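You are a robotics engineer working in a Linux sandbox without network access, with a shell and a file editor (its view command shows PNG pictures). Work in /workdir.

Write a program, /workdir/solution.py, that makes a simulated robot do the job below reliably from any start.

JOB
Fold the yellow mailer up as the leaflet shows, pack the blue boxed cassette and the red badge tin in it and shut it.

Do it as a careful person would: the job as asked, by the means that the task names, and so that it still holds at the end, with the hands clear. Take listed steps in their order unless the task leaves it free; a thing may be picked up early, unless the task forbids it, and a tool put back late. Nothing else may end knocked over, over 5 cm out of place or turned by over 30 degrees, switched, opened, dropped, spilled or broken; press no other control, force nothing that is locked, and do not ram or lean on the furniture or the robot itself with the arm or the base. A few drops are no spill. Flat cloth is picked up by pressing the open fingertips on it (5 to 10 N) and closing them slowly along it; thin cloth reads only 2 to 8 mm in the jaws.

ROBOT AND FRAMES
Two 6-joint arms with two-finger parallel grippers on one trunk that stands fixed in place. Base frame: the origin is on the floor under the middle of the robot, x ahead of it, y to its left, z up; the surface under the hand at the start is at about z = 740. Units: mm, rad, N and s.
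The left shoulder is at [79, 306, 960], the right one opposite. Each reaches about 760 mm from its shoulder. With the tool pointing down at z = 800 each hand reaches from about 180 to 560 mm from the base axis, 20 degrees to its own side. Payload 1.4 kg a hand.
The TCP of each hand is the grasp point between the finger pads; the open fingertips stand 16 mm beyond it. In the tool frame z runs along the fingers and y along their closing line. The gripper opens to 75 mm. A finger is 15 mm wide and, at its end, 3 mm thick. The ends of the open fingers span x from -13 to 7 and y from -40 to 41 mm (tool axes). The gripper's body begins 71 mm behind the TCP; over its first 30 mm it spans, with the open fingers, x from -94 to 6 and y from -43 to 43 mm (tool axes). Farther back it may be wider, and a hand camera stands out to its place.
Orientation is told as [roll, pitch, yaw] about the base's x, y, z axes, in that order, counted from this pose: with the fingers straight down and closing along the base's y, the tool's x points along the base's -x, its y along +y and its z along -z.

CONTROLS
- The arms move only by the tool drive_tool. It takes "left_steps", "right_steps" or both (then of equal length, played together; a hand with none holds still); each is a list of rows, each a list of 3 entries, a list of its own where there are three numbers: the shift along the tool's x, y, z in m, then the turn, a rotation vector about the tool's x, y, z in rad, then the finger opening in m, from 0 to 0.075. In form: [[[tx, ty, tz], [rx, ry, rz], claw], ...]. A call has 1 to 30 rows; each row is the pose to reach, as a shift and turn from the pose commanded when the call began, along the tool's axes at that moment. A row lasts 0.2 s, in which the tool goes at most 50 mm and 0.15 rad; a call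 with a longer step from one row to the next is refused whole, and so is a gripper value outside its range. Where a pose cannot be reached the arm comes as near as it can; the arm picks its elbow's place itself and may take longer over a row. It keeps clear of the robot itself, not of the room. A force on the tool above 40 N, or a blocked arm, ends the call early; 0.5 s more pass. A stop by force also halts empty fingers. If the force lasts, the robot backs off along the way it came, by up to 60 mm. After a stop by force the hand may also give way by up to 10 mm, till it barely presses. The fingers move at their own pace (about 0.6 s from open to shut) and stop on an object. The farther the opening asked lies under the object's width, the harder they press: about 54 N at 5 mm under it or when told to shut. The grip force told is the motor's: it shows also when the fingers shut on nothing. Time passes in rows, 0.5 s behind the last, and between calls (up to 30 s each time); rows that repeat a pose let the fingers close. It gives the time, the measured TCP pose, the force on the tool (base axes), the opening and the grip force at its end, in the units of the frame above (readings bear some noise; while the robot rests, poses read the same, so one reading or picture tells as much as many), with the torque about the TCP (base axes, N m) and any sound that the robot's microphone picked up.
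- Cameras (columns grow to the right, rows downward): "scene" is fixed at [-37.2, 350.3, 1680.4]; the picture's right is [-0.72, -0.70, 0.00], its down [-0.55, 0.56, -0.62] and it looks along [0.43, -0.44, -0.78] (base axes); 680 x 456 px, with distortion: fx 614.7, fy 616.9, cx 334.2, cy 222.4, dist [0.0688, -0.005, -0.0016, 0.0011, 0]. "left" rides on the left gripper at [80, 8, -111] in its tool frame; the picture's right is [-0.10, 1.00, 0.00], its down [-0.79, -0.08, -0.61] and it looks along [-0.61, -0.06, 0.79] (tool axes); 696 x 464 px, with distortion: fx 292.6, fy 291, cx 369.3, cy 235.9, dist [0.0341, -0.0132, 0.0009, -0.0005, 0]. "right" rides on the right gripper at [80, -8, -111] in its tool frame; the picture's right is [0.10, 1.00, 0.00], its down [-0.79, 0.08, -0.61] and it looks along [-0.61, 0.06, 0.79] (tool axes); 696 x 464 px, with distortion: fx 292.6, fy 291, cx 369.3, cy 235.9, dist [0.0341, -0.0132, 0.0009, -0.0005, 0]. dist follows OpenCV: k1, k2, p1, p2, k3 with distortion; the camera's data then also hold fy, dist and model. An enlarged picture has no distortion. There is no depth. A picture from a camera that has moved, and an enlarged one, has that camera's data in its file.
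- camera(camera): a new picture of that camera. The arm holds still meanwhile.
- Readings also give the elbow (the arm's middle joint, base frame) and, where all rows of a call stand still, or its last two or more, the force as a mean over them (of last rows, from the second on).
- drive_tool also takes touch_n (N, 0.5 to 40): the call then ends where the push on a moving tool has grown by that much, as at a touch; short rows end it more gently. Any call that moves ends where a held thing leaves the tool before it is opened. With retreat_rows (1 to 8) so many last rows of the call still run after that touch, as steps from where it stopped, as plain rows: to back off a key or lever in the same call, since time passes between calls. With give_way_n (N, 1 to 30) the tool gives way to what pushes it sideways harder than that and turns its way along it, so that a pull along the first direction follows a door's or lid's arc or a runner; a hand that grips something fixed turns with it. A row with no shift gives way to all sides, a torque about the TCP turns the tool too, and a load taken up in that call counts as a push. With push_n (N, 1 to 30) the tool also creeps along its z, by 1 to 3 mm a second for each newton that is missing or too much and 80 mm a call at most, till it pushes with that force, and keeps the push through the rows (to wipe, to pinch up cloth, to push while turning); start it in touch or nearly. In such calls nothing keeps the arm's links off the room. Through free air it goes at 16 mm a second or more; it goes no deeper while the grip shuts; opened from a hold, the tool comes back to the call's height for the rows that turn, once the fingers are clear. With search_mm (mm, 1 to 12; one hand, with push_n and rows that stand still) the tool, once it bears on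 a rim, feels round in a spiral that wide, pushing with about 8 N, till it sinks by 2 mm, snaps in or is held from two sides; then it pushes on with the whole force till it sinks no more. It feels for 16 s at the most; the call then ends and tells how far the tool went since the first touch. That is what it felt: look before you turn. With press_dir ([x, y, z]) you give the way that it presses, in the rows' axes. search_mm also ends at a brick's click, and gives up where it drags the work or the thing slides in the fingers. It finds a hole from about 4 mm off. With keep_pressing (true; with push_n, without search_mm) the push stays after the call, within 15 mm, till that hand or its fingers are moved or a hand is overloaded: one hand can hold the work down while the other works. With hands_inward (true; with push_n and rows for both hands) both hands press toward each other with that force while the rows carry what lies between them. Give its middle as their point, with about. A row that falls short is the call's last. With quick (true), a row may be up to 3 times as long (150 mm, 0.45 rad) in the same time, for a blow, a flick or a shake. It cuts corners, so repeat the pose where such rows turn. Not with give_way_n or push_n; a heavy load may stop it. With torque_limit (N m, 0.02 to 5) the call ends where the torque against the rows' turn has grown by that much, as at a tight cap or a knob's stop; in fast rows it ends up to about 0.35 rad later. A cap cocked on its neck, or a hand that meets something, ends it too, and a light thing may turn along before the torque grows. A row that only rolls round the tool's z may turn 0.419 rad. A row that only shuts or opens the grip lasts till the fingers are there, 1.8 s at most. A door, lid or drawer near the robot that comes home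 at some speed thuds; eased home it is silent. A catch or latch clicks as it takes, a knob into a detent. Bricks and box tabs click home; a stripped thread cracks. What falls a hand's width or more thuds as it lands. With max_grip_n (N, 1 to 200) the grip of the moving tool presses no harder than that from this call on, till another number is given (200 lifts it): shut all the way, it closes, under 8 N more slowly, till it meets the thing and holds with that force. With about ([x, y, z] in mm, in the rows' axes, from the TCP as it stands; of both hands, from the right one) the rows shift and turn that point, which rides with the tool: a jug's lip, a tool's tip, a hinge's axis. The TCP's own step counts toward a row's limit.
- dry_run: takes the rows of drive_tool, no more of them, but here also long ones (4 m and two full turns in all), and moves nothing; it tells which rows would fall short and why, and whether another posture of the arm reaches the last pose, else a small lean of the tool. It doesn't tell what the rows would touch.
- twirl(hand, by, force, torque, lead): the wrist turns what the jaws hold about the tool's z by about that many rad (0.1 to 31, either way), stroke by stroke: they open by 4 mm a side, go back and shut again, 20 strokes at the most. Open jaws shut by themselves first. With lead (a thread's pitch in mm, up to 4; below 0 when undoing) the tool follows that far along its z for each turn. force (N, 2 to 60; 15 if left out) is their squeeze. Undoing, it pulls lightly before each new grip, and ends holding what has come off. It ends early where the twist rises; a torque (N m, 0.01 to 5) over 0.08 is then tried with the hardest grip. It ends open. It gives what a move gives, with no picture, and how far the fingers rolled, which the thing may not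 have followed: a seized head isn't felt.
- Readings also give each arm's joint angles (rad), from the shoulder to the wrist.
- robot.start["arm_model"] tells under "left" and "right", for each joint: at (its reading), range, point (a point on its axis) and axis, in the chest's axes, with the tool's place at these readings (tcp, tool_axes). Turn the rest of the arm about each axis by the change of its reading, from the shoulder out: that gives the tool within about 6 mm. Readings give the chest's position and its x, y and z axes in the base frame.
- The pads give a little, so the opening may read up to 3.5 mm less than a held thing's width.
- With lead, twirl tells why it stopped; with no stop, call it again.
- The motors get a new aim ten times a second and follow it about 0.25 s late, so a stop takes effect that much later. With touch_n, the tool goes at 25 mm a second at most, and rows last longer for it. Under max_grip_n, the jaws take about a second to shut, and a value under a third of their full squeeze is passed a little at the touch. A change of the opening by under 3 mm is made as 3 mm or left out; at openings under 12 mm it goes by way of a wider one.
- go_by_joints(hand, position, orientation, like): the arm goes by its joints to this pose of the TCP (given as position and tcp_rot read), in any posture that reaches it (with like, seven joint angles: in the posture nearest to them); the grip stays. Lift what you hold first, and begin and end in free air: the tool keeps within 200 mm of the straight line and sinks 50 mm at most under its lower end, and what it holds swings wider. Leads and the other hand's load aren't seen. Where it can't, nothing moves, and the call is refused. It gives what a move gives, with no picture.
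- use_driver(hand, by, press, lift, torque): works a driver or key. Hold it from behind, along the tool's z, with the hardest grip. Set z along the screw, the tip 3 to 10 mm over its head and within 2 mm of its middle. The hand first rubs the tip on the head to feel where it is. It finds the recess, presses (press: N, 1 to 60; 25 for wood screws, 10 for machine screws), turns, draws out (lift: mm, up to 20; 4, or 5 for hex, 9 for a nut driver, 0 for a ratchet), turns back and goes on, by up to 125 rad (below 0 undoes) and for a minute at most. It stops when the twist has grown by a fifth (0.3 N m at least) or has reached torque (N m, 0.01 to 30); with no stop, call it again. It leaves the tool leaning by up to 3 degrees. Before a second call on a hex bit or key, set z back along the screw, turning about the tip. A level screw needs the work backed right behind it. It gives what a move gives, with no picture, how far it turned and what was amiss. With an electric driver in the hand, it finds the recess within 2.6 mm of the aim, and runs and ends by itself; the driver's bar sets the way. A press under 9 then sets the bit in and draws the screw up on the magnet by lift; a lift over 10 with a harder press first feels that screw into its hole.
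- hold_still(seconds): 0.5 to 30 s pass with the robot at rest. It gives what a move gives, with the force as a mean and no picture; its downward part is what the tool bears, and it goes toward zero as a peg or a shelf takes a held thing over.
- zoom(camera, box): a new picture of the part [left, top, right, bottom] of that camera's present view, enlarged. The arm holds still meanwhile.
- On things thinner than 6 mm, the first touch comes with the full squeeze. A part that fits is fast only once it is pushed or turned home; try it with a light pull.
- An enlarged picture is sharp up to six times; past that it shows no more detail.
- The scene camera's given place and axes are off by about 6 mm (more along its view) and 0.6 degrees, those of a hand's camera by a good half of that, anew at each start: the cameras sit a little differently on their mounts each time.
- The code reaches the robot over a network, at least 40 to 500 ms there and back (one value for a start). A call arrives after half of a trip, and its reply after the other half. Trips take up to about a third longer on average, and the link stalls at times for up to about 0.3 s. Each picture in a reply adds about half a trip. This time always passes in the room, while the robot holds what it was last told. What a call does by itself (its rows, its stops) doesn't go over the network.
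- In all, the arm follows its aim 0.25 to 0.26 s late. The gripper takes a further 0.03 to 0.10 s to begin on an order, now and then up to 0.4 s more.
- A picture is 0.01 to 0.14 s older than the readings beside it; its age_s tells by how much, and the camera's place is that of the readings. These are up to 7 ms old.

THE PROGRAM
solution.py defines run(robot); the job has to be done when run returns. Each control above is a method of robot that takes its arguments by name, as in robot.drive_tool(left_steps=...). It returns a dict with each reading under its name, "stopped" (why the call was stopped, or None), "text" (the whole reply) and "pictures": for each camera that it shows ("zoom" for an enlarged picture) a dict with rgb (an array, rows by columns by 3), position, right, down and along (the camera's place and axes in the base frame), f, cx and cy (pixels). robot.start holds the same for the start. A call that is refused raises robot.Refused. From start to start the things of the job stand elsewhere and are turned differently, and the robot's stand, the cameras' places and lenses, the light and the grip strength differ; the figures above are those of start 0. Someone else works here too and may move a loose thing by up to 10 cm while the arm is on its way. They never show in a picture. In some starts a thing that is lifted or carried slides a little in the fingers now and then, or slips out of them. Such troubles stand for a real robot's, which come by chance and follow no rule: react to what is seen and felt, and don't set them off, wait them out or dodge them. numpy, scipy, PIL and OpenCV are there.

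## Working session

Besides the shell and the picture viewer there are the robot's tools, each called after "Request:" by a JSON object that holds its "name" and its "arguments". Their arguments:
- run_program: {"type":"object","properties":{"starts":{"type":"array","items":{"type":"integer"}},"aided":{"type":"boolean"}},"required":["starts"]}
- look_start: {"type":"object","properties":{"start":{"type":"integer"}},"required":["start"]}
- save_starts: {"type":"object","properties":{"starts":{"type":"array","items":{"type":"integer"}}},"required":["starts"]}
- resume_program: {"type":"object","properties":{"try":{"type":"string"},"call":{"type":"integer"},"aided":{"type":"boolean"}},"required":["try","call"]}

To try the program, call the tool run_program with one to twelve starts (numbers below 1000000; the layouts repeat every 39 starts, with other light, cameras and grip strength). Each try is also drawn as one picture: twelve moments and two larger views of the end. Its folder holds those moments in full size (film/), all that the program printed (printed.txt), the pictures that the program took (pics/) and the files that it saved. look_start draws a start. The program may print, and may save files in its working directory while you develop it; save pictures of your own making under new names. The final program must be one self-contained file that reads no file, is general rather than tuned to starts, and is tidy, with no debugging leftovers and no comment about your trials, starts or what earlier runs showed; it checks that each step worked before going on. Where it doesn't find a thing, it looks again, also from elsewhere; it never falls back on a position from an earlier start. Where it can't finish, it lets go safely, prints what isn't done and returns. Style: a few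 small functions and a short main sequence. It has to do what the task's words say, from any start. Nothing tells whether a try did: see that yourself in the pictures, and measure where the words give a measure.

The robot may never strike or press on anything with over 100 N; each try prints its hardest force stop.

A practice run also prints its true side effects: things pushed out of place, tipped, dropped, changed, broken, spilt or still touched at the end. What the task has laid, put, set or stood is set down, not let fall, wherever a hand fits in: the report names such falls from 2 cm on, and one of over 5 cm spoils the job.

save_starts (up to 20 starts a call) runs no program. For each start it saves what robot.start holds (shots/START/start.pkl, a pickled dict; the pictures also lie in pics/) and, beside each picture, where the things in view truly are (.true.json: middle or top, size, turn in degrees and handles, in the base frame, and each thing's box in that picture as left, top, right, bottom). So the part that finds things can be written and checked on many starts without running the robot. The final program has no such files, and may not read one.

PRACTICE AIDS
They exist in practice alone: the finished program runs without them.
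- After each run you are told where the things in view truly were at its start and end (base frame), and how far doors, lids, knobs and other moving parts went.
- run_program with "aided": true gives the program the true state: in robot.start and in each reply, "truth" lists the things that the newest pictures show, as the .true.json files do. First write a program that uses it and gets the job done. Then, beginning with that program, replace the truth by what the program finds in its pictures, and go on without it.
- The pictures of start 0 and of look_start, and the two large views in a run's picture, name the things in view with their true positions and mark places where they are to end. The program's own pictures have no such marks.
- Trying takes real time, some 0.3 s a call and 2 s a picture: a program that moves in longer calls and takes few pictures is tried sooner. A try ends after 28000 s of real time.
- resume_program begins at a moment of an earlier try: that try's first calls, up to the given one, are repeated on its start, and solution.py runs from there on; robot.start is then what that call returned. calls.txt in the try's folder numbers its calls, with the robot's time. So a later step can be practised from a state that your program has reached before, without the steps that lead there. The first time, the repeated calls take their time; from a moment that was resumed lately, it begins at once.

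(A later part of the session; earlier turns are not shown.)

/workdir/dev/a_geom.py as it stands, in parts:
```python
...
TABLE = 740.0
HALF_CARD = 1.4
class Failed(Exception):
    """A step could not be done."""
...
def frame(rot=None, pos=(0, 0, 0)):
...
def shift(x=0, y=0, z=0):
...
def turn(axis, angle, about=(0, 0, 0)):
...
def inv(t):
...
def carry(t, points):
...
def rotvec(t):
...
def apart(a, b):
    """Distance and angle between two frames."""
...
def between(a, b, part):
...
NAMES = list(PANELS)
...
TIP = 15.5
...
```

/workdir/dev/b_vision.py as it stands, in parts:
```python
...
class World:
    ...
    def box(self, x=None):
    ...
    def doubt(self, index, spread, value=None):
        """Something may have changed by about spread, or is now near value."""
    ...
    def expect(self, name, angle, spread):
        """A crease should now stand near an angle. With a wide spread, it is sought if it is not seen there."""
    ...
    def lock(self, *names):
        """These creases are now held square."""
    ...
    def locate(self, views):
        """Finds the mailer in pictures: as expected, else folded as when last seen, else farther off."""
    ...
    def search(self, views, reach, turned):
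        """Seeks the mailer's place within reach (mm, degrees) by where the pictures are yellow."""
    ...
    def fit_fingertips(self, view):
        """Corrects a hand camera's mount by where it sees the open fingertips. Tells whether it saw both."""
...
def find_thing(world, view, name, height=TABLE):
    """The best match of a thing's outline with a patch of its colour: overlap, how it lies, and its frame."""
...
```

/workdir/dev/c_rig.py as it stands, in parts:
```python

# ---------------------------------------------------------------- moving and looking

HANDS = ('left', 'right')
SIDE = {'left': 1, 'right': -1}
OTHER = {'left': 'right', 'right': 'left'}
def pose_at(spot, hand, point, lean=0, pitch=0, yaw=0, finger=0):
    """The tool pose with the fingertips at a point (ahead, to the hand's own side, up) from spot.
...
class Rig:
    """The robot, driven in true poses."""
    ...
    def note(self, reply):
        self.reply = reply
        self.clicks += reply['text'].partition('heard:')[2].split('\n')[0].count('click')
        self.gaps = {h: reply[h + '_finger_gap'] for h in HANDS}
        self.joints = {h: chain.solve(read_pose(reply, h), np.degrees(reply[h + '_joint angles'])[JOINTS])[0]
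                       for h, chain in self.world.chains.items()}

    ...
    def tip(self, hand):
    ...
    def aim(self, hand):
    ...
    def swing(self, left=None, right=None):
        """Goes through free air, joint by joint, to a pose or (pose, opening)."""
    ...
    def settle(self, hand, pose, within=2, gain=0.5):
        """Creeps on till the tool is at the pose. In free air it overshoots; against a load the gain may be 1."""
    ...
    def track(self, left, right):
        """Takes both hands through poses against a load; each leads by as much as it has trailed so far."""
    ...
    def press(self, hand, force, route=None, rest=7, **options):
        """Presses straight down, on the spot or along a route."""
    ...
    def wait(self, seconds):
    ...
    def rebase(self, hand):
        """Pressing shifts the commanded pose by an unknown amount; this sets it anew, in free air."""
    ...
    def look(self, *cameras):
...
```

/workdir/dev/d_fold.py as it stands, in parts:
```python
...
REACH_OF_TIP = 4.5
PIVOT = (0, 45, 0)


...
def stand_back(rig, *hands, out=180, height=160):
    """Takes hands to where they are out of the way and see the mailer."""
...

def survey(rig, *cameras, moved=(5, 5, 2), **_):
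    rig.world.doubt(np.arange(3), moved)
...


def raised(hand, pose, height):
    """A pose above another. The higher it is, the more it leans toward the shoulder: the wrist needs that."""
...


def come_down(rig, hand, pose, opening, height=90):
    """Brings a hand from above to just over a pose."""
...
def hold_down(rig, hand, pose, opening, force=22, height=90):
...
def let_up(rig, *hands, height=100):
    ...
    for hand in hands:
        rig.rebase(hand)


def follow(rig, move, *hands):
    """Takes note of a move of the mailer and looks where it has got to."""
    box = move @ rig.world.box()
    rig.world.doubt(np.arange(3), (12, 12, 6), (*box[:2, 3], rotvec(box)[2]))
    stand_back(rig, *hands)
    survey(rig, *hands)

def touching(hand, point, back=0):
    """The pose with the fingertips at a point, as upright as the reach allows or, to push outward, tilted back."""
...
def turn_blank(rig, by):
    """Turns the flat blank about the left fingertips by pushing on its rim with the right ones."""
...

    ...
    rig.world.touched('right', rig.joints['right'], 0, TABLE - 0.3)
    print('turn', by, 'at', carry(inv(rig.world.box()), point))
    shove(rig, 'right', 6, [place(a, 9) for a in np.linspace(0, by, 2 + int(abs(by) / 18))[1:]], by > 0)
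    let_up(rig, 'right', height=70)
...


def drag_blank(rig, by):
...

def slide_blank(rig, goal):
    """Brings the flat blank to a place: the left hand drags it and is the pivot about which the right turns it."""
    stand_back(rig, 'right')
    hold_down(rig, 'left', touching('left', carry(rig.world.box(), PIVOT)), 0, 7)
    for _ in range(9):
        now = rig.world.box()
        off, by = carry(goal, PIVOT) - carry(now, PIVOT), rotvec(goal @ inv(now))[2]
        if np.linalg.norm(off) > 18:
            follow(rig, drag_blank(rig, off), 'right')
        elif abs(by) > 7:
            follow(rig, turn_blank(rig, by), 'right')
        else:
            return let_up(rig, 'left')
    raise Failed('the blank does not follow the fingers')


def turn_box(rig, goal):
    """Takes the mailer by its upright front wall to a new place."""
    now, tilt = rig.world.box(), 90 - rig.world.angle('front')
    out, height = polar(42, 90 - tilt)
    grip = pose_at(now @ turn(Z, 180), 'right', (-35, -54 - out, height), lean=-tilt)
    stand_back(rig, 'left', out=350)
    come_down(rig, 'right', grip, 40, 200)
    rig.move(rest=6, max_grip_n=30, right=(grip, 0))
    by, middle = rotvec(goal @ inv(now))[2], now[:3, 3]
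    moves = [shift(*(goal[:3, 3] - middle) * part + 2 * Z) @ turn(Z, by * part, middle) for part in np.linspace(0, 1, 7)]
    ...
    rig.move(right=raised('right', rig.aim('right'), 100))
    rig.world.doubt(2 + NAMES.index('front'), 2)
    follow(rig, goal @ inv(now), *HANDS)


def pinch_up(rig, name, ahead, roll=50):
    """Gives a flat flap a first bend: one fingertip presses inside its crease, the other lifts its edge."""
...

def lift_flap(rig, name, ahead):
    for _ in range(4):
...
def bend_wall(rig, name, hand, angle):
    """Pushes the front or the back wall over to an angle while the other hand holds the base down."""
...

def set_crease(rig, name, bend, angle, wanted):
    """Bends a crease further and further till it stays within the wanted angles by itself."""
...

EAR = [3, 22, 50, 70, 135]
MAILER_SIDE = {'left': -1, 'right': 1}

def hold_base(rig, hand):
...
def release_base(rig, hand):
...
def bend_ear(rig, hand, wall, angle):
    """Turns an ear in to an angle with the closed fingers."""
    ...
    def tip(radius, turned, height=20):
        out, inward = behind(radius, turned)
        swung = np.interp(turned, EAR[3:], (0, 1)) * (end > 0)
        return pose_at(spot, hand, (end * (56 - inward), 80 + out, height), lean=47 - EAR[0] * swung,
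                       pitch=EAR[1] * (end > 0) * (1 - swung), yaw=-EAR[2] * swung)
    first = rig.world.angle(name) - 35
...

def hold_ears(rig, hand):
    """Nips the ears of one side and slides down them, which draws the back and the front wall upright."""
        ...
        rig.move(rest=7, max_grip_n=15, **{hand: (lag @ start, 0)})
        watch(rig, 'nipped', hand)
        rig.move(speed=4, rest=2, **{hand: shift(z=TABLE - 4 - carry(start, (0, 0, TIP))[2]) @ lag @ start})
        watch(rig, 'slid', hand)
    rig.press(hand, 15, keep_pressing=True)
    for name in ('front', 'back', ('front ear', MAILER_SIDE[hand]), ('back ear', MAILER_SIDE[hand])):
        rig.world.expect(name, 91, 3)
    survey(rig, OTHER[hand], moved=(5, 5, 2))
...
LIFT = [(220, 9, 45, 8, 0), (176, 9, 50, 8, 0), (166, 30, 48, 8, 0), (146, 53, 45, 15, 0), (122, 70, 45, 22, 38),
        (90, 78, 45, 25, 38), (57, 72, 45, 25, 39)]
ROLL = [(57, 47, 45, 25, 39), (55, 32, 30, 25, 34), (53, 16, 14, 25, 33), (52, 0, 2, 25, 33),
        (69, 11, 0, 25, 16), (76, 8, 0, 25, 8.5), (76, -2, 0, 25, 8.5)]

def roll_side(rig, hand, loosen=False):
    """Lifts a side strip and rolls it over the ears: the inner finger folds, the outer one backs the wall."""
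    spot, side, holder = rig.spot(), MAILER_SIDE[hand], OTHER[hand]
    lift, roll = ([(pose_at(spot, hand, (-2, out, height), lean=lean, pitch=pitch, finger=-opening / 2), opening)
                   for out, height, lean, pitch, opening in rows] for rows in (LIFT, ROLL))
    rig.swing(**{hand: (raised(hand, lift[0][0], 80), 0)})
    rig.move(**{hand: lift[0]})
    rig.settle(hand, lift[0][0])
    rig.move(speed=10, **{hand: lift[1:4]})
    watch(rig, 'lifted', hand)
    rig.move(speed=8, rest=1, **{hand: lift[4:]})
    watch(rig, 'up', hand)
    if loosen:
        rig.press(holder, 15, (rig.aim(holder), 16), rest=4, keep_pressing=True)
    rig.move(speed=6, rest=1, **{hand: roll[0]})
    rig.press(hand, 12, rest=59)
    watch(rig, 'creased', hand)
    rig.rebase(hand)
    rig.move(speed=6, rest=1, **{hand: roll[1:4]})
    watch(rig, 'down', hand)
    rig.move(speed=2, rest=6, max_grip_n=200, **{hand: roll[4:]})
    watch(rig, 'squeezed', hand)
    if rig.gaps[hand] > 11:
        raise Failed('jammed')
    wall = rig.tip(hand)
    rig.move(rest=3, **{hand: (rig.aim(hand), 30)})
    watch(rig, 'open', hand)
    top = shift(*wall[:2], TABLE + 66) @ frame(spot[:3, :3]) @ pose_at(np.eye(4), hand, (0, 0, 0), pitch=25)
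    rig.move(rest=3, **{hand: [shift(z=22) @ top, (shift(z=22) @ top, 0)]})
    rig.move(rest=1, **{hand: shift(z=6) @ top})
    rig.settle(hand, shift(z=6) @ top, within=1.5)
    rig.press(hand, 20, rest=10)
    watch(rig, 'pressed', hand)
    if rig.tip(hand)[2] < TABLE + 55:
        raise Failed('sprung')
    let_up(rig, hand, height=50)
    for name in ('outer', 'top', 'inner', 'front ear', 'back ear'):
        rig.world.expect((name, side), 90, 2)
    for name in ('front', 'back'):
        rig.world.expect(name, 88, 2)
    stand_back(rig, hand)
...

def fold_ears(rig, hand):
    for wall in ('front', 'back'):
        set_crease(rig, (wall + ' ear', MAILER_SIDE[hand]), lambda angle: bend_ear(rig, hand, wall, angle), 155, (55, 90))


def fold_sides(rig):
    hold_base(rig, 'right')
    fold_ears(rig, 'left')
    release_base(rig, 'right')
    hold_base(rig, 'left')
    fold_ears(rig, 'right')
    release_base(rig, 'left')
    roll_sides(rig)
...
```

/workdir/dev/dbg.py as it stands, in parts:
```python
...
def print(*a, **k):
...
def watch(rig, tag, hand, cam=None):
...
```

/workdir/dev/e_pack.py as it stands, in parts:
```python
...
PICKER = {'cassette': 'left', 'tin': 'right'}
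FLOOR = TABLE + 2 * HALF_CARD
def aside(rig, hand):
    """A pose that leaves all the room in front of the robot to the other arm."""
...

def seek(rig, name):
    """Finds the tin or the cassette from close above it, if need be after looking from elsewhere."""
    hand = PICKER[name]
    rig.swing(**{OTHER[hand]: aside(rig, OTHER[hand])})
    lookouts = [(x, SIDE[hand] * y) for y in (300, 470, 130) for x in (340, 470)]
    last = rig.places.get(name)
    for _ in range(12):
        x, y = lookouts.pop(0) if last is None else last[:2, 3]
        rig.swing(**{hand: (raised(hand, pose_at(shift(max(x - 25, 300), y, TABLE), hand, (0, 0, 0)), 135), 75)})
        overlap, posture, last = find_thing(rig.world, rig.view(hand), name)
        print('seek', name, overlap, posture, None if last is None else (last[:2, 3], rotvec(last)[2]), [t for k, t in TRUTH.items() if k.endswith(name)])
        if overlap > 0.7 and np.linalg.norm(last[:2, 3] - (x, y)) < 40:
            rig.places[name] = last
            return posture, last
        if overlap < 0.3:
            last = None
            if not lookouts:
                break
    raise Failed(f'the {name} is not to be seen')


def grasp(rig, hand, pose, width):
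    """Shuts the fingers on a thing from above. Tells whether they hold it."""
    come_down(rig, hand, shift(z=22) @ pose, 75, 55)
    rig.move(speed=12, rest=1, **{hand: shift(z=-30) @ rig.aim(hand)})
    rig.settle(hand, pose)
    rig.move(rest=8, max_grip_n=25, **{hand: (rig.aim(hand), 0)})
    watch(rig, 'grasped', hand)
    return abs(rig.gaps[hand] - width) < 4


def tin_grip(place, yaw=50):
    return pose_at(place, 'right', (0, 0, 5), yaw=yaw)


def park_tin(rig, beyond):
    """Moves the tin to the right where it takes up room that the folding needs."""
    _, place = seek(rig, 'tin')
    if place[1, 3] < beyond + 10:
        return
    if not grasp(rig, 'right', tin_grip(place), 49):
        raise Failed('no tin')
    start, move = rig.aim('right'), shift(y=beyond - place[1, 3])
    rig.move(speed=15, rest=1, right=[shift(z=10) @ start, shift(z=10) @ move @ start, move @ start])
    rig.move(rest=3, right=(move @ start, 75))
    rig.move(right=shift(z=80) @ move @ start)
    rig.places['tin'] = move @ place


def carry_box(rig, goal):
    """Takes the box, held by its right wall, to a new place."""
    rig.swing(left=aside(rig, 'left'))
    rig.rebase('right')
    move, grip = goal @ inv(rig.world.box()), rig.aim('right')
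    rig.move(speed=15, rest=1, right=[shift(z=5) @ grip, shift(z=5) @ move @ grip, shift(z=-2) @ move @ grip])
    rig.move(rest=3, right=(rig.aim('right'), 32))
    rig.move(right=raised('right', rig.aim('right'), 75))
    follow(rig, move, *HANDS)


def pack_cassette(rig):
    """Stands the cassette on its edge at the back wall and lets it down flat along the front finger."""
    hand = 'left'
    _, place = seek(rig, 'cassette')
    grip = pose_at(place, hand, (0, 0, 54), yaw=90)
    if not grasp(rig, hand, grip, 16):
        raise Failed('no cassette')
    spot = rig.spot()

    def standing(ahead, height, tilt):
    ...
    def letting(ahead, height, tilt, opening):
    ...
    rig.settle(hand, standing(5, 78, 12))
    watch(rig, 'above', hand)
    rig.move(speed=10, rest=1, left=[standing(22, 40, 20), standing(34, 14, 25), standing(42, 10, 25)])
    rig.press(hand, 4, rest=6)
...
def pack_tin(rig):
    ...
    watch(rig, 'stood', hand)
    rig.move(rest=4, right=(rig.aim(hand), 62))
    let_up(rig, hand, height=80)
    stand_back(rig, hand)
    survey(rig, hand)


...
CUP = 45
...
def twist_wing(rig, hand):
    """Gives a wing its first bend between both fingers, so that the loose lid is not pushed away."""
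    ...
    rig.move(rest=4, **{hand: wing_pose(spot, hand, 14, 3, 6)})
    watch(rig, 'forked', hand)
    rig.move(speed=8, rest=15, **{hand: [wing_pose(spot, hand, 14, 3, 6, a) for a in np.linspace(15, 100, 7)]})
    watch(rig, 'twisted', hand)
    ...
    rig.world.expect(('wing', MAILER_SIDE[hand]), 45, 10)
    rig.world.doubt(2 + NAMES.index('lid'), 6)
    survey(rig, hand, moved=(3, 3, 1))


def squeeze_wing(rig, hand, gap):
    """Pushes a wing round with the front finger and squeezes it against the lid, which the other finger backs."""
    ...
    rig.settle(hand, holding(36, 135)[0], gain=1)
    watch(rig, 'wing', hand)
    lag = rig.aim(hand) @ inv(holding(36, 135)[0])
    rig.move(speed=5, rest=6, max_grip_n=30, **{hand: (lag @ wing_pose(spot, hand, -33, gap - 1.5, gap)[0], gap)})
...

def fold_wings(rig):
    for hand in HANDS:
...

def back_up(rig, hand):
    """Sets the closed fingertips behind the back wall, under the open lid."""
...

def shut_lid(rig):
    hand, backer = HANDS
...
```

```bash
cd /workdir; python3 - <<'E'
p='/workdir/dev/c_rig.py'; s=open(p).read()
s=s.replace("""        self.clicks += reply['text'].partition('heard:')[2].split('\\n')[0].count('click')
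""","""        self.clicks += str(reply.get('heard')).count('click')
""")
open(p,'w').write(s)

p='/workdir/dev/d_fold.py'; s=open(p).read()
def rep(a,b,cnt=1):
    global s
    assert a in s, a
    s=s.replace(a,b)
def cut(a,b,new):
    global s
    i=s.index(a); j=s.index(b,i) if b else len(s)
    s=s[:i]+new+s[j:]
rep("PIVOT = (0, 45, 0)\n","PIVOT, CORNER_PIVOT = (0, 45, 0), (55, -10, 0)\n")
cut("def survey(","def raised(",'''def survey(rig, *cameras, moved=(5, 5, 2)):
    """Looks at the mailer, which may have moved by about so much (mm, mm, degrees)."""
    rig.world.doubt(np.arange(3), moved)
    if not rig.look(*cameras):
        raise Failed('the mailer does not look as it should')


''')
rep("    print('turn', by, 'at', carry(inv(rig.world.box()), point))\n","    trace('turn', by, 'at', carry(inv(rig.world.box()), point))\n")
cut("def slide_blank(","def turn_box(",'''def slide_blank(rig, goal):
    """Brings the flat blank to a place: the left hand drags it and is the pivot about which the right turns it."""
    holding = False
    for _ in range(14):
        now = rig.world.box()
        by = rotvec(goal @ inv(now))[2]
        pivot = carry(now, CORNER_PIVOT if -180 < by < -105 else PIVOT)
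        off = carry(goal, PIVOT) - pivot
        if np.linalg.norm(off) < 18 and abs(by) < 7:
            return let_up(rig, 'left') if holding else None
        if not holding or np.linalg.norm((rig.tip('left') - pivot)[:2]) > 40:
            let_up(rig, 'left', height=50) if holding else stand_back(rig, 'right')
            hold_down(rig, 'left', touching('left', pivot), 0, 7, 50 if holding else 90)
            survey(rig, 'right')
            holding = True
        else:
            follow(rig, drag_blank(rig, off) if np.linalg.norm(off) >= 18 else turn_blank(rig, by), 'right')
    raise Failed('the blank does not follow the fingers')


def is_at(rig, goal, within=(20, 8)):
    return all(np.less(apart(rig.world.box(), goal), within))


''')
rep("""    now, tilt = rig.world.box(), 90 - rig.world.angle('front')
""","""    if is_at(rig, goal):
        return
    now, tilt = rig.world.box(), 90 - rig.world.angle('front')
""")
rep("""    rig.world.doubt(2 + NAMES.index('front'), 2)
    follow(rig, goal @ inv(now), *HANDS)
""","""    follow(rig, goal @ inv(now), *HANDS)
    if not is_at(rig, goal, (30, 10)):
        raise Failed('the mailer slipped from the fingers')
""")
cut("def lift_flap(","# -------",'''def lift_flaps(rig, goal, flaps):
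    """With the blank at a place, gives flaps (name: how far ahead they are pinched) a first bend."""
    for name, ahead in flaps.items():
        for _ in range(5):
            if rig.world.angle(name) > 18:
                break
            if not is_at(rig, goal, (30, 10)):
                slide_blank(rig, goal)
            stand_back(rig, 'left', out=400 if ('inner', 1) in flaps else 300)
            pinch_up(rig, name, ahead)
        if rig.world.angle(name) <= 18:
            raise Failed('a flap does not come up')


''')
cut("def set_crease(","# -------",'''def set_crease(rig, name, bend, angle, least, aim):
    """Bends a crease further and further till it stays beyond the least angle by itself."""
    for _ in range(3):
        if rig.world.angle(name) > least:
            return
        bend(angle)
        if rig.world.angle(name) > 45:
            angle = min(angle + (aim - rig.world.angle(name)) / 0.7, 172)
    if rig.world.angle(name) <= least:
        raise Failed('a crease springs back')


def raise_wall(rig, name, hand):
    set_crease(rig, name, lambda angle: bend_wall(rig, name, hand, angle), 152, 79, 86)


''')
rep("EAR = [3, 22, 50, 70, 135]\n","")
rep("swung = np.interp(turned, EAR[3:], (0, 1)) * (end > 0)","swung = np.interp(turned, (70, 135), (0, 1)) * (end > 0)")
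rep("lean=47 - EAR[0] * swung","lean=47 - 3 * swung")
rep("pitch=EAR[1] * (end > 0) * (1 - swung), yaw=-EAR[2] * swung)","pitch=22 * (end > 0) * (1 - swung), yaw=-50 * swung)")
rep("""def hold_ears(rig, hand):""","""def fold_ears(rig, hand):
    ears = {wall: (wall + ' ear', MAILER_SIDE[hand]) for wall in ('front', 'back')}
    if min(map(rig.world.angle, ears.values())) > 62:
        return
    hold_base(rig, OTHER[hand])
    survey(rig, hand)
    for wall, name in ears.items():
        set_crease(rig, name, lambda angle: bend_ear(rig, hand, wall, angle), 155, 62, 85)
    release_base(rig, OTHER[hand])


def hold_ears(rig, hand):""")
rep("        watch(rig, 'nipped', hand)\n","")
rep("        watch(rig, 'slid', hand)\n","")
rep("    rig.press(hand, 15, keep_pressing=True)\n    for name in ('front', 'back', ('front ear'","    rig.press(hand, 15, keep_pressing=True)\n    watch(rig, 'nipped', hand)\n    for name in ('front', 'back', ('front ear'")
rep("rig.world.expect(name, 91, 3)","rig.world.expect(name, 89, 5)")
cut("def roll_side(",None,'''def roll_side(rig, hand, loosen=False):
    """Lifts a side strip and rolls it over the ears: the inner finger folds, the outer one backs the wall."""
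    spot, side, holder = rig.spot(), MAILER_SIDE[hand], OTHER[hand]
    lift, roll = ([(pose_at(spot, hand, (-2, out, height), lean=lean, pitch=pitch, finger=-opening / 2), opening)
                   for out, height, lean, pitch, opening in rows] for rows in (LIFT, ROLL))
    rig.swing(**{hand: (raised(hand, lift[0][0], 80), 0)})
    rig.move(**{hand: lift[0]})
    rig.settle(hand, lift[0][0])
    rig.move(speed=10, **{hand: lift[1:4]})
    rig.move(speed=8, rest=1, **{hand: lift[4:]})
    watch(rig, 'up', hand)
    for name, angle in (('outer', 55), ('top', 32), ('inner', 65)):
        rig.world.expect((name, side), angle, 15)
    if loosen:
        rig.press(holder, 15, (rig.aim(holder), 16), rest=4, keep_pressing=True)
    rig.move(speed=6, rest=1, **{hand: roll[0]})
    rig.press(hand, 12, rest=59)
    watch(rig, 'creased', hand)
    rig.rebase(hand)
    rig.clicks = 0
    rig.move(speed=6, rest=1, **{hand: roll[1:4]})
    rig.move(speed=2, rest=6, max_grip_n=200, **{hand: roll[4:]})
    watch(rig, 'squeezed', hand)
    if rig.gaps[hand] > 11:
        raise Failed('the inner wall does not come down')
    wall = rig.tip(hand)
    rig.move(rest=3, **{hand: (rig.aim(hand), 30)})
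    press_home(rig, hand, shift(*wall[:2], TABLE + 66) @ frame(spot[:3, :3]))
    rig.world.lock('front', 'back', *[(name, side) for name in ('outer', 'top', 'inner', 'front ear', 'back ear')])
    let_up(rig, hand, height=50)
    stand_back(rig, hand)
    survey(rig, hand, moved=(4, 4, 2))


def press_home(rig, hand, top):
    """Presses on the top of a rolled wall till both of its tabs have clicked into their slots."""
    for ahead in (0, -26, 22):
        pose = pose_at(top, hand, (ahead, 0, 0), pitch=25)
        rig.move(rest=3, **{hand: [shift(z=22) @ pose, (shift(z=22) @ pose, 0)]})
        rig.move(rest=1, **{hand: shift(z=6) @ pose})
        rig.settle(hand, shift(z=6) @ pose, within=1.5)
        rig.press(hand, 20, rest=10)
        watch(rig, f'pressed {rig.clicks}', hand)
        if rig.clicks >= 2:
            return
        let_up(rig, hand, height=22)
    raise Failed('the tabs do not click into their slots')


def hold_wall(rig, hand, ahead=-24, height=22):
    """Holds the box by a finished side wall."""
    come_down(rig, hand, pose_at(rig.spot(), hand, (ahead, 80, height), pitch=28), 32, 97 - height)
    rig.move(rest=6, max_grip_n=40, **{hand: (rig.aim(hand), 0)})
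    if not 5 < rig.gaps[hand] < 14:
        raise Failed('the fingers missed the wall')
    rig.press(hand, 10, keep_pressing=True)
    survey(rig, OTHER[hand], moved=(4, 4, 2))


def release_wall(rig, hand):
    rig.move(rest=3, **{hand: (rig.aim(hand), 32)})
    let_up(rig, hand, height=75)
    stand_back(rig, hand)


def roll_right(rig):
    if ('inner', 1) not in rig.world.locked:
        hold_ears(rig, 'left')
        roll_side(rig, 'right', loosen=True)
        let_up(rig, 'left', height=100)
        stand_back(rig, 'left')


def roll_left(rig):
    if ('inner', -1) not in rig.world.locked:
        hold_wall(rig, 'right')
        roll_side(rig, 'left')
        release_wall(rig, 'right')
''')
open(p,'w').write(s)

p='/workdir/dev/e_pack.py'; s=open(p).read()
cut("def seek(","def tin_grip(",'''def seek(rig, name):
    """Finds the tin or the cassette from close above it, if need be after looking from elsewhere."""
    hand = PICKER[name]
    rig.swing(**{OTHER[hand]: aside(rig, OTHER[hand])})
    lookouts = [(x, SIDE[hand] * y) for y in (300, 470, 170) for x in (340, 470)]
    last = rig.places.get(name)
    for _ in range(12):
        x, y = lookouts.pop(0) if last is None else last[:2, 3]
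        rig.swing(**{hand: (raised(hand, pose_at(shift(max(x - 25, 300), y, TABLE), hand, (0, 0, 0)), 135), 75)})
        overlap, posture, last = find_thing(rig.world, rig.view(hand), name)
        trace('seek', name, round(overlap, 2), posture, None if last is None else (last[:2, 3], rotvec(last)[2:]), truly(name))
        if overlap > 0.7 and np.linalg.norm(last[:2, 3] - (x, y)) < 40:
            rig.places[name] = last
            return posture, last
        if overlap < 0.3:
            last = None
            if not lookouts:
                break
    raise Failed(f'the {name} is not to be seen')


def take(rig, name, grip, width):
    """Shuts the fingers from above on the tin or the cassette; grip gives the pose for the place where it is."""
    hand = PICKER[name]
    for _ in range(3):
        posture, place = seek(rig, name)
        come_down(rig, hand, shift(z=22) @ grip(place), 75, 55)
        overlap, _, there = find_thing(rig.world, rig.view(hand), name)
        trace('closer', name, round(overlap, 2), None if there is None else (there[:2, 3], rotvec(there)[2:]), truly(name))
        if overlap > 0.3 and apart(there, place)[0] < 18:
            break
        let_up(rig, hand, height=55)
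    rig.move(speed=12, rest=1, **{hand: shift(z=-30) @ rig.aim(hand)})
    rig.settle(hand, grip(place))
    rig.move(rest=8, max_grip_n=25, **{hand: (rig.aim(hand), 0)})
    watch(rig, 'grasped', hand)
    if abs(rig.gaps[hand] - width) > 4:
        raise Failed(f'the fingers missed the {name}')
    rig.carrying = name
    return grip(place)


def is_packed(rig, name, height):
    """Looks from above whether the tin or the cassette lies flat in the box."""
    hand = PICKER[name]
    rig.swing(**{hand: (pose_at(rig.spot(), hand, (-22, 10, 125), lean=-12 * SIDE[hand], yaw=90), 75)})
    overlap, posture, place = find_thing(rig.world, rig.view(hand), name, height)
    trace('packed?', name, round(overlap, 2), posture, None if place is None else (place[:2, 3], rotvec(place)[2:]), truly(name))
    rig.move(**{hand: shift(y=110 * SIDE[hand]) @ rig.aim(hand)})
    stand_back(rig, hand)
    survey(rig, hand)
    return overlap > 0.45 and posture == 'flat' and all(abs(carry(inv(rig.world.box()), place[:3, 3]))[:2] < (60, 40))


''')
cut("def park_tin(","def pack_cassette(",'''def park_tin(rig, beyond):
    """Moves the tin to the right where it takes up room that the folding needs."""
    if seek(rig, 'tin')[1][1, 3] < beyond + 15:
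        return
    take(rig, 'tin', tin_grip, 49)
    start, move = rig.aim('right'), shift(y=beyond - rig.places['tin'][1, 3])
    rig.move(speed=15, rest=1, right=[shift(z=10) @ start, shift(z=10) @ move @ start, move @ start])
    rig.carrying, rig.places['tin'] = None, move @ rig.places['tin']
    rig.move(rest=3, right=(move @ start, 75))
    rig.move(right=shift(z=80) @ move @ start)
    if seek(rig, 'tin')[1][1, 3] > beyond + 20:
        raise Failed('the tin slipped from the fingers')


def carry_box(rig, goal):
    """Takes the box by its right wall to a new place."""
    if is_at(rig, goal, (14, 6)):
        return
    hold_wall(rig, 'right')
    rig.swing(left=aside(rig, 'left'))
    rig.rebase('right')
    move, grip = goal @ inv(rig.world.box()), rig.aim('right')
    rig.move(speed=15, rest=1, right=[shift(z=5) @ grip, shift(z=5) @ move @ grip, shift(z=-2) @ move @ grip])
    rig.move(rest=3, right=(rig.aim('right'), 32))
    rig.move(right=raised('right', rig.aim('right'), 75))
    follow(rig, move, *HANDS)
    if not is_at(rig, goal, (22, 8)):
        raise Failed('the box slipped from the fingers')


''')
rep("""    _, place = seek(rig, 'cassette')
    grip = pose_at(place, hand, (0, 0, 54), yaw=90)
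    if not grasp(rig, hand, grip, 16):
        raise Failed('no cassette')
    spot = rig.spot()
""","""    if rig.places['cassette'] is None and is_packed(rig, 'cassette', FLOOR):
        return
    grip, spot = take(rig, 'cassette', lambda place: pose_at(place, hand, (0, 0, 54), yaw=90), 16), rig.spot()
    rig.places['cassette'] = None
""")
rep("    watch(rig, 'above', hand)\n","")
rep("""    rig.rebase(hand)
    rig.move(speed=4, rest=1, left=[letting(13, 42, 25, 20), letting(-2, 33, 18, 40)])
    watch(rig, 'leaning', hand)
    rig.move(speed=4, rest=1, left=[letting(-18, 26, 10, 48), letting(-33, 24, 2, 50)])
    watch(rig, 'down', hand)
    rig.move(left=[letting(-26, 70, 5, 50), letting(-26, 110, 12, 50)])
    stand_back(rig, hand)
    survey(rig, hand)
""","""    rig.rebase(hand)
    rig.carrying = None
    rig.move(speed=4, rest=1, left=[letting(13, 42, 25, 20), letting(-2, 33, 18, 40), letting(-18, 26, 10, 48),
                                    letting(-33, 24, 2, 50)])
    rig.move(left=[letting(-26, 70, 5, 50), letting(-36, 110, 12, 50)])
    if not is_packed(rig, 'cassette', FLOOR):
        raise Failed('the cassette does not lie flat in the box')
""")
rep("""    _, place = seek(rig, 'tin')
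    grip = tin_grip(place)
    if not grasp(rig, hand, grip, 49):
        raise Failed('no tin')
""","""    if rig.places['tin'] is None and is_packed(rig, 'tin', FLOOR + 17):
        return
    grip, rig.places['tin'] = take(rig, 'tin', tin_grip, 49), None
""")
rep("""    rig.move(rest=4, right=(rig.aim(hand), 62))
    let_up(rig, hand, height=80)
    stand_back(rig, hand)
    survey(rig, hand)
""","""    rig.carrying = None
    rig.move(rest=4, right=(rig.aim(hand), 62))
    let_up(rig, hand, height=80)
    if not is_packed(rig, 'tin', FLOOR + 17):
        raise Failed('the tin is not in the box')
""")
rep("    watch(rig, 'forked', hand)\n","")
rep("""    rig.world.doubt(2 + NAMES.index('lid'), 6)
    survey(rig, hand, moved=(3, 3, 1))
""","""    rig.world.doubt(2 + NAMES.index('lid'), 4)
    stand_back(rig, hand)
    survey(rig, hand, moved=(3, 3, 1))
""")
rep("    watch(rig, 'wing', hand)\n","")
cut("def fold_wings(","def back_up(",'''def fold_wing(rig, hand):
    name = ('wing', MAILER_SIDE[hand])
    if rig.world.angle(name) > 88:
        return
    hold_wall(rig, OTHER[hand], -34, 36)
    for _ in range(3):
        if rig.world.angle(name) < 25:
            twist_wing(rig, hand)
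    set_crease(rig, name, lambda angle: squeeze_wing(rig, hand, 3 + 33 * np.sin(np.radians(angle))), 164, 88, 98)
    release_wall(rig, OTHER[hand])


''')
cut("def shut_lid(",None,'''def tuck_in(rig):
    """Folds the tuck flap and brings lid and flap down between the left fingers, while the right ones back the box."""
    back_up(rig, 'right')
    survey(rig, 'left', moved=(5, 5, 3))
    backing = shift(*rig.tip('right') - carry(rig.aim('right'), (1.5, 0, TIP)) - X) @ rig.aim('right')
    spot, lid, tuck = rig.spot(), rig.world.angle('lid') + rig.world.angle('back') - 90, rig.world.angle('tuck')
    corners = np.array([(lid, tuck, 34, 128, 36), (lid, 92, 34, 128, 36), (-10, 102, 26, 112, 55), (8, 102, -2, 90, 72),
                        (22, 104, 0, 90, CUP), (45, 112, 12, 90, CUP), (68, 119, 18, 90, CUP)])
    corners[:, 0] = np.maximum(corners[:, 0], lid)
    path = np.concatenate([np.linspace(a, b, n + 1)[1:] for a, b, n in zip(corners, corners[1:], (5, 3, 3, 3, 4, 4))])
    first = guiding(spot, *corners[0])[0]
    rig.swing(left=(shift(-20, 15, 35) @ first, 36))
    rig.move(left=shift(z=15) @ first)
    rig.settle('left', shift(z=15) @ first)
    rig.world.expect('lid', 15, 15)
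    rig.world.expect('tuck', 62, 10)
    rig.track([guiding(spot, *row) for row in path],
              [(shift(*np.interp(row[0], (-22, -5), (0, 1)) * np.array([0, 16, 28])) @ backing, 0) for row in path])
    watch(rig, 'cupped', 'left')


def shut_lid(rig):
    if rig.world.angle('lid') > 80:
        return
    stand_back(rig, *HANDS)
    survey(rig, *HANDS, moved=(3, 3, 1))
    tuck_in(rig)
    spot = rig.spot()
    rig.move(speed=6, rest=1, left=[cupping(spot, on_lid(a, 62, 0), tilt, 90, 70, 0.5) for a, tilt in ((78, 6), (87, 0))])
    watch(rig, 'low', 'left')
    rig.press('left', 12, rest=50)
    watch(rig, 'shut', 'left')
    let_up(rig, 'left', height=60)
    backing = rig.aim('right')
    rig.move(right=[shift(20, -40, 0) @ backing, shift(10, -120, 30) @ turn(Y, -15, rig.tip('right')) @ backing])
    rig.world.expect('lid', 90, 6)
    rig.world.expect('tuck', 88, 6)
    stand_back(rig, *HANDS)
    rig.wait(5)
    survey(rig, *HANDS)
    if rig.world.angle('lid') <= 80:
        raise Failed('the lid does not stay shut')
''')
open(p,'w').write(s)
E
cat > dev/f_main.py <<'E'


# ---------------------------------------------------------------- the job

def find_mailer(rig):
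    """Looks for the mailer with both hands, if need be from other places and all over the table."""
    rig.world.doubt(np.arange(3), (8, 8, 4))
    for out, height in ((180, 160), (260, 230), (130, 200)):
        stand_back(rig, *HANDS, out=out, height=height)
        views = [rig.view(hand) for hand in HANDS]
        if rig.world.locate(views):
            return
        rig.world.search(views + [rig.view('scene')], 200, 180)
        if rig.world.locate(views):
            return
    raise Failed('the mailer is not to be seen')


def look_round(rig):
    """Finds the things, and learns the arms' errors by looking at the blank from several poses."""
    world, views = rig.world, [rig.view(camera, rig.robot.start) for camera in ('scene', *HANDS)]
    world.x[0] = 400
    world.search(views, 200, 180)
    if not world.locate(views):
        find_mailer(rig)
    for name in PICKER:
        overlap, _, place = max((find_thing(world, view, name) for view in views), key=lambda match: match[0])
        rig.places[name] = place if overlap > 0.3 else None
    for lean, yaw, out, height in ((0, 10, 130, 125), (25, 70, 140, 100), (-5, 0, 125, 90)):
        rig.swing(**{h: pose_at(shift(*world.box()[:3, 3]), h, (-20, out, height), lean=lean) @ turn(Z, SIDE[h] * yaw)
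                     for h in HANDS})
        views = [rig.view(hand) for hand in HANDS]
        for view in views:
            world.fit_fingertips(view)
        if not world.locate(views):
            find_mailer(rig)
        trace('calibrated', world.x[19:31], world.x[31:43])


def make_room(rig):
    """Chooses where to work: on the table, within reach and clear of the cassette's stand."""
    stand, tin = (seek(rig, name)[1][:2, 3] for name in PICKER)
    ahead = max(375, min(rig.world.x[0], tin[0]) - 25)
    middle, last = min(-110, stand[1] - 375), min(-55, stand[1] - 405)
    for name, (x, y, yaw) in {'strips': (ahead - 45, middle, -90), 'walls': (ahead, middle + 45, 180),
                              'sides': (min(ahead, 395), last, -90), 'packing': (385, min(0, stand[1] - 235), -90)}.items():
        rig.places[name] = shift(x, y, TABLE + HALF_CARD) @ turn(Z, yaw)
    park_tin(rig, min(middle - 300, last - 280))
    find_mailer(rig)


def let_go(rig):
    """Sets down what is carried, opens the fingers and draws both hands back."""
    rig.command = dict(rig.joints)
    carried, rig.carrying = rig.carrying, None
    if carried and rig.gaps[PICKER[carried]] > 10:
        hand = PICKER[carried]
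        rig.move(speed=5, touch_n=6, **{hand: shift(z=TABLE - rig.tip(hand)[2]) @ rig.aim(hand)})
    for hand in HANDS:
        rig.move(rest=3, **{hand: (rig.aim(hand), min(rig.gaps[hand] + 14, 75) if rig.gaps[hand] > 1 else 0)})
        if rig.tip(hand)[2] < TABLE + 130:
            rig.move(speed=15, **{hand: between(raised(hand, rig.aim(hand), 100), rig.aim(hand) @ shift(z=-100), 0.5)})
        rig.rebase(hand)


STEPS = [
    ('finding the things', look_round),
    ('making room', make_room),
    ('lifting the side strips', lambda rig: lift_flaps(rig, rig.places['strips'], {('inner', 1): 0, ('inner', -1): 0})),
    ('lifting the ends', lambda rig: lift_flaps(rig, rig.places['walls'], {'front': -35, 'tuck': -10})),
    ('raising the back wall', lambda rig: raise_wall(rig, 'back', 'right')),
    ('raising the front wall', lambda rig: raise_wall(rig, 'front', 'left')),
    ('turning the mailer', lambda rig: turn_box(rig, rig.places['sides'])),
    ('turning in the left ears', lambda rig: fold_ears(rig, 'left')),
    ('turning in the right ears', lambda rig: fold_ears(rig, 'right')),
    ('rolling the right wall', roll_right),
    ('rolling the left wall', roll_left),
    ('moving the box', lambda rig: carry_box(rig, rig.places['packing'])),
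    ('packing the cassette', pack_cassette),
    ('packing the tin', pack_tin),
    ('bending the left wing', lambda rig: fold_wing(rig, 'left')),
    ('bending the right wing', lambda rig: fold_wing(rig, 'right')),
    ('shutting the lid', shut_lid)]


def attempt(rig, step):
    """Does a step, a few times over if it fails. Gives what went wrong last, or None."""
    problem = None
    for _ in range(4):
        try:
            if problem:
                let_go(rig)
                find_mailer(rig)
            return step(rig)
        except (Failed, rig.robot.Refused) as error:
            problem = str(error)
            trace('PROBLEM', problem, where())
    return problem


def run(robot):
    rig = Rig(robot)
    for k, (name, step) in enumerate(STEPS):
        trace('STEP', name)
        problem = attempt(rig, step)
        if problem:
            attempt(rig, let_go)
            print(f'Stopped: {problem}. Not done:', ', '.join(name for name, _ in STEPS[k:]))
            return
E
```

```text
(no output)
```

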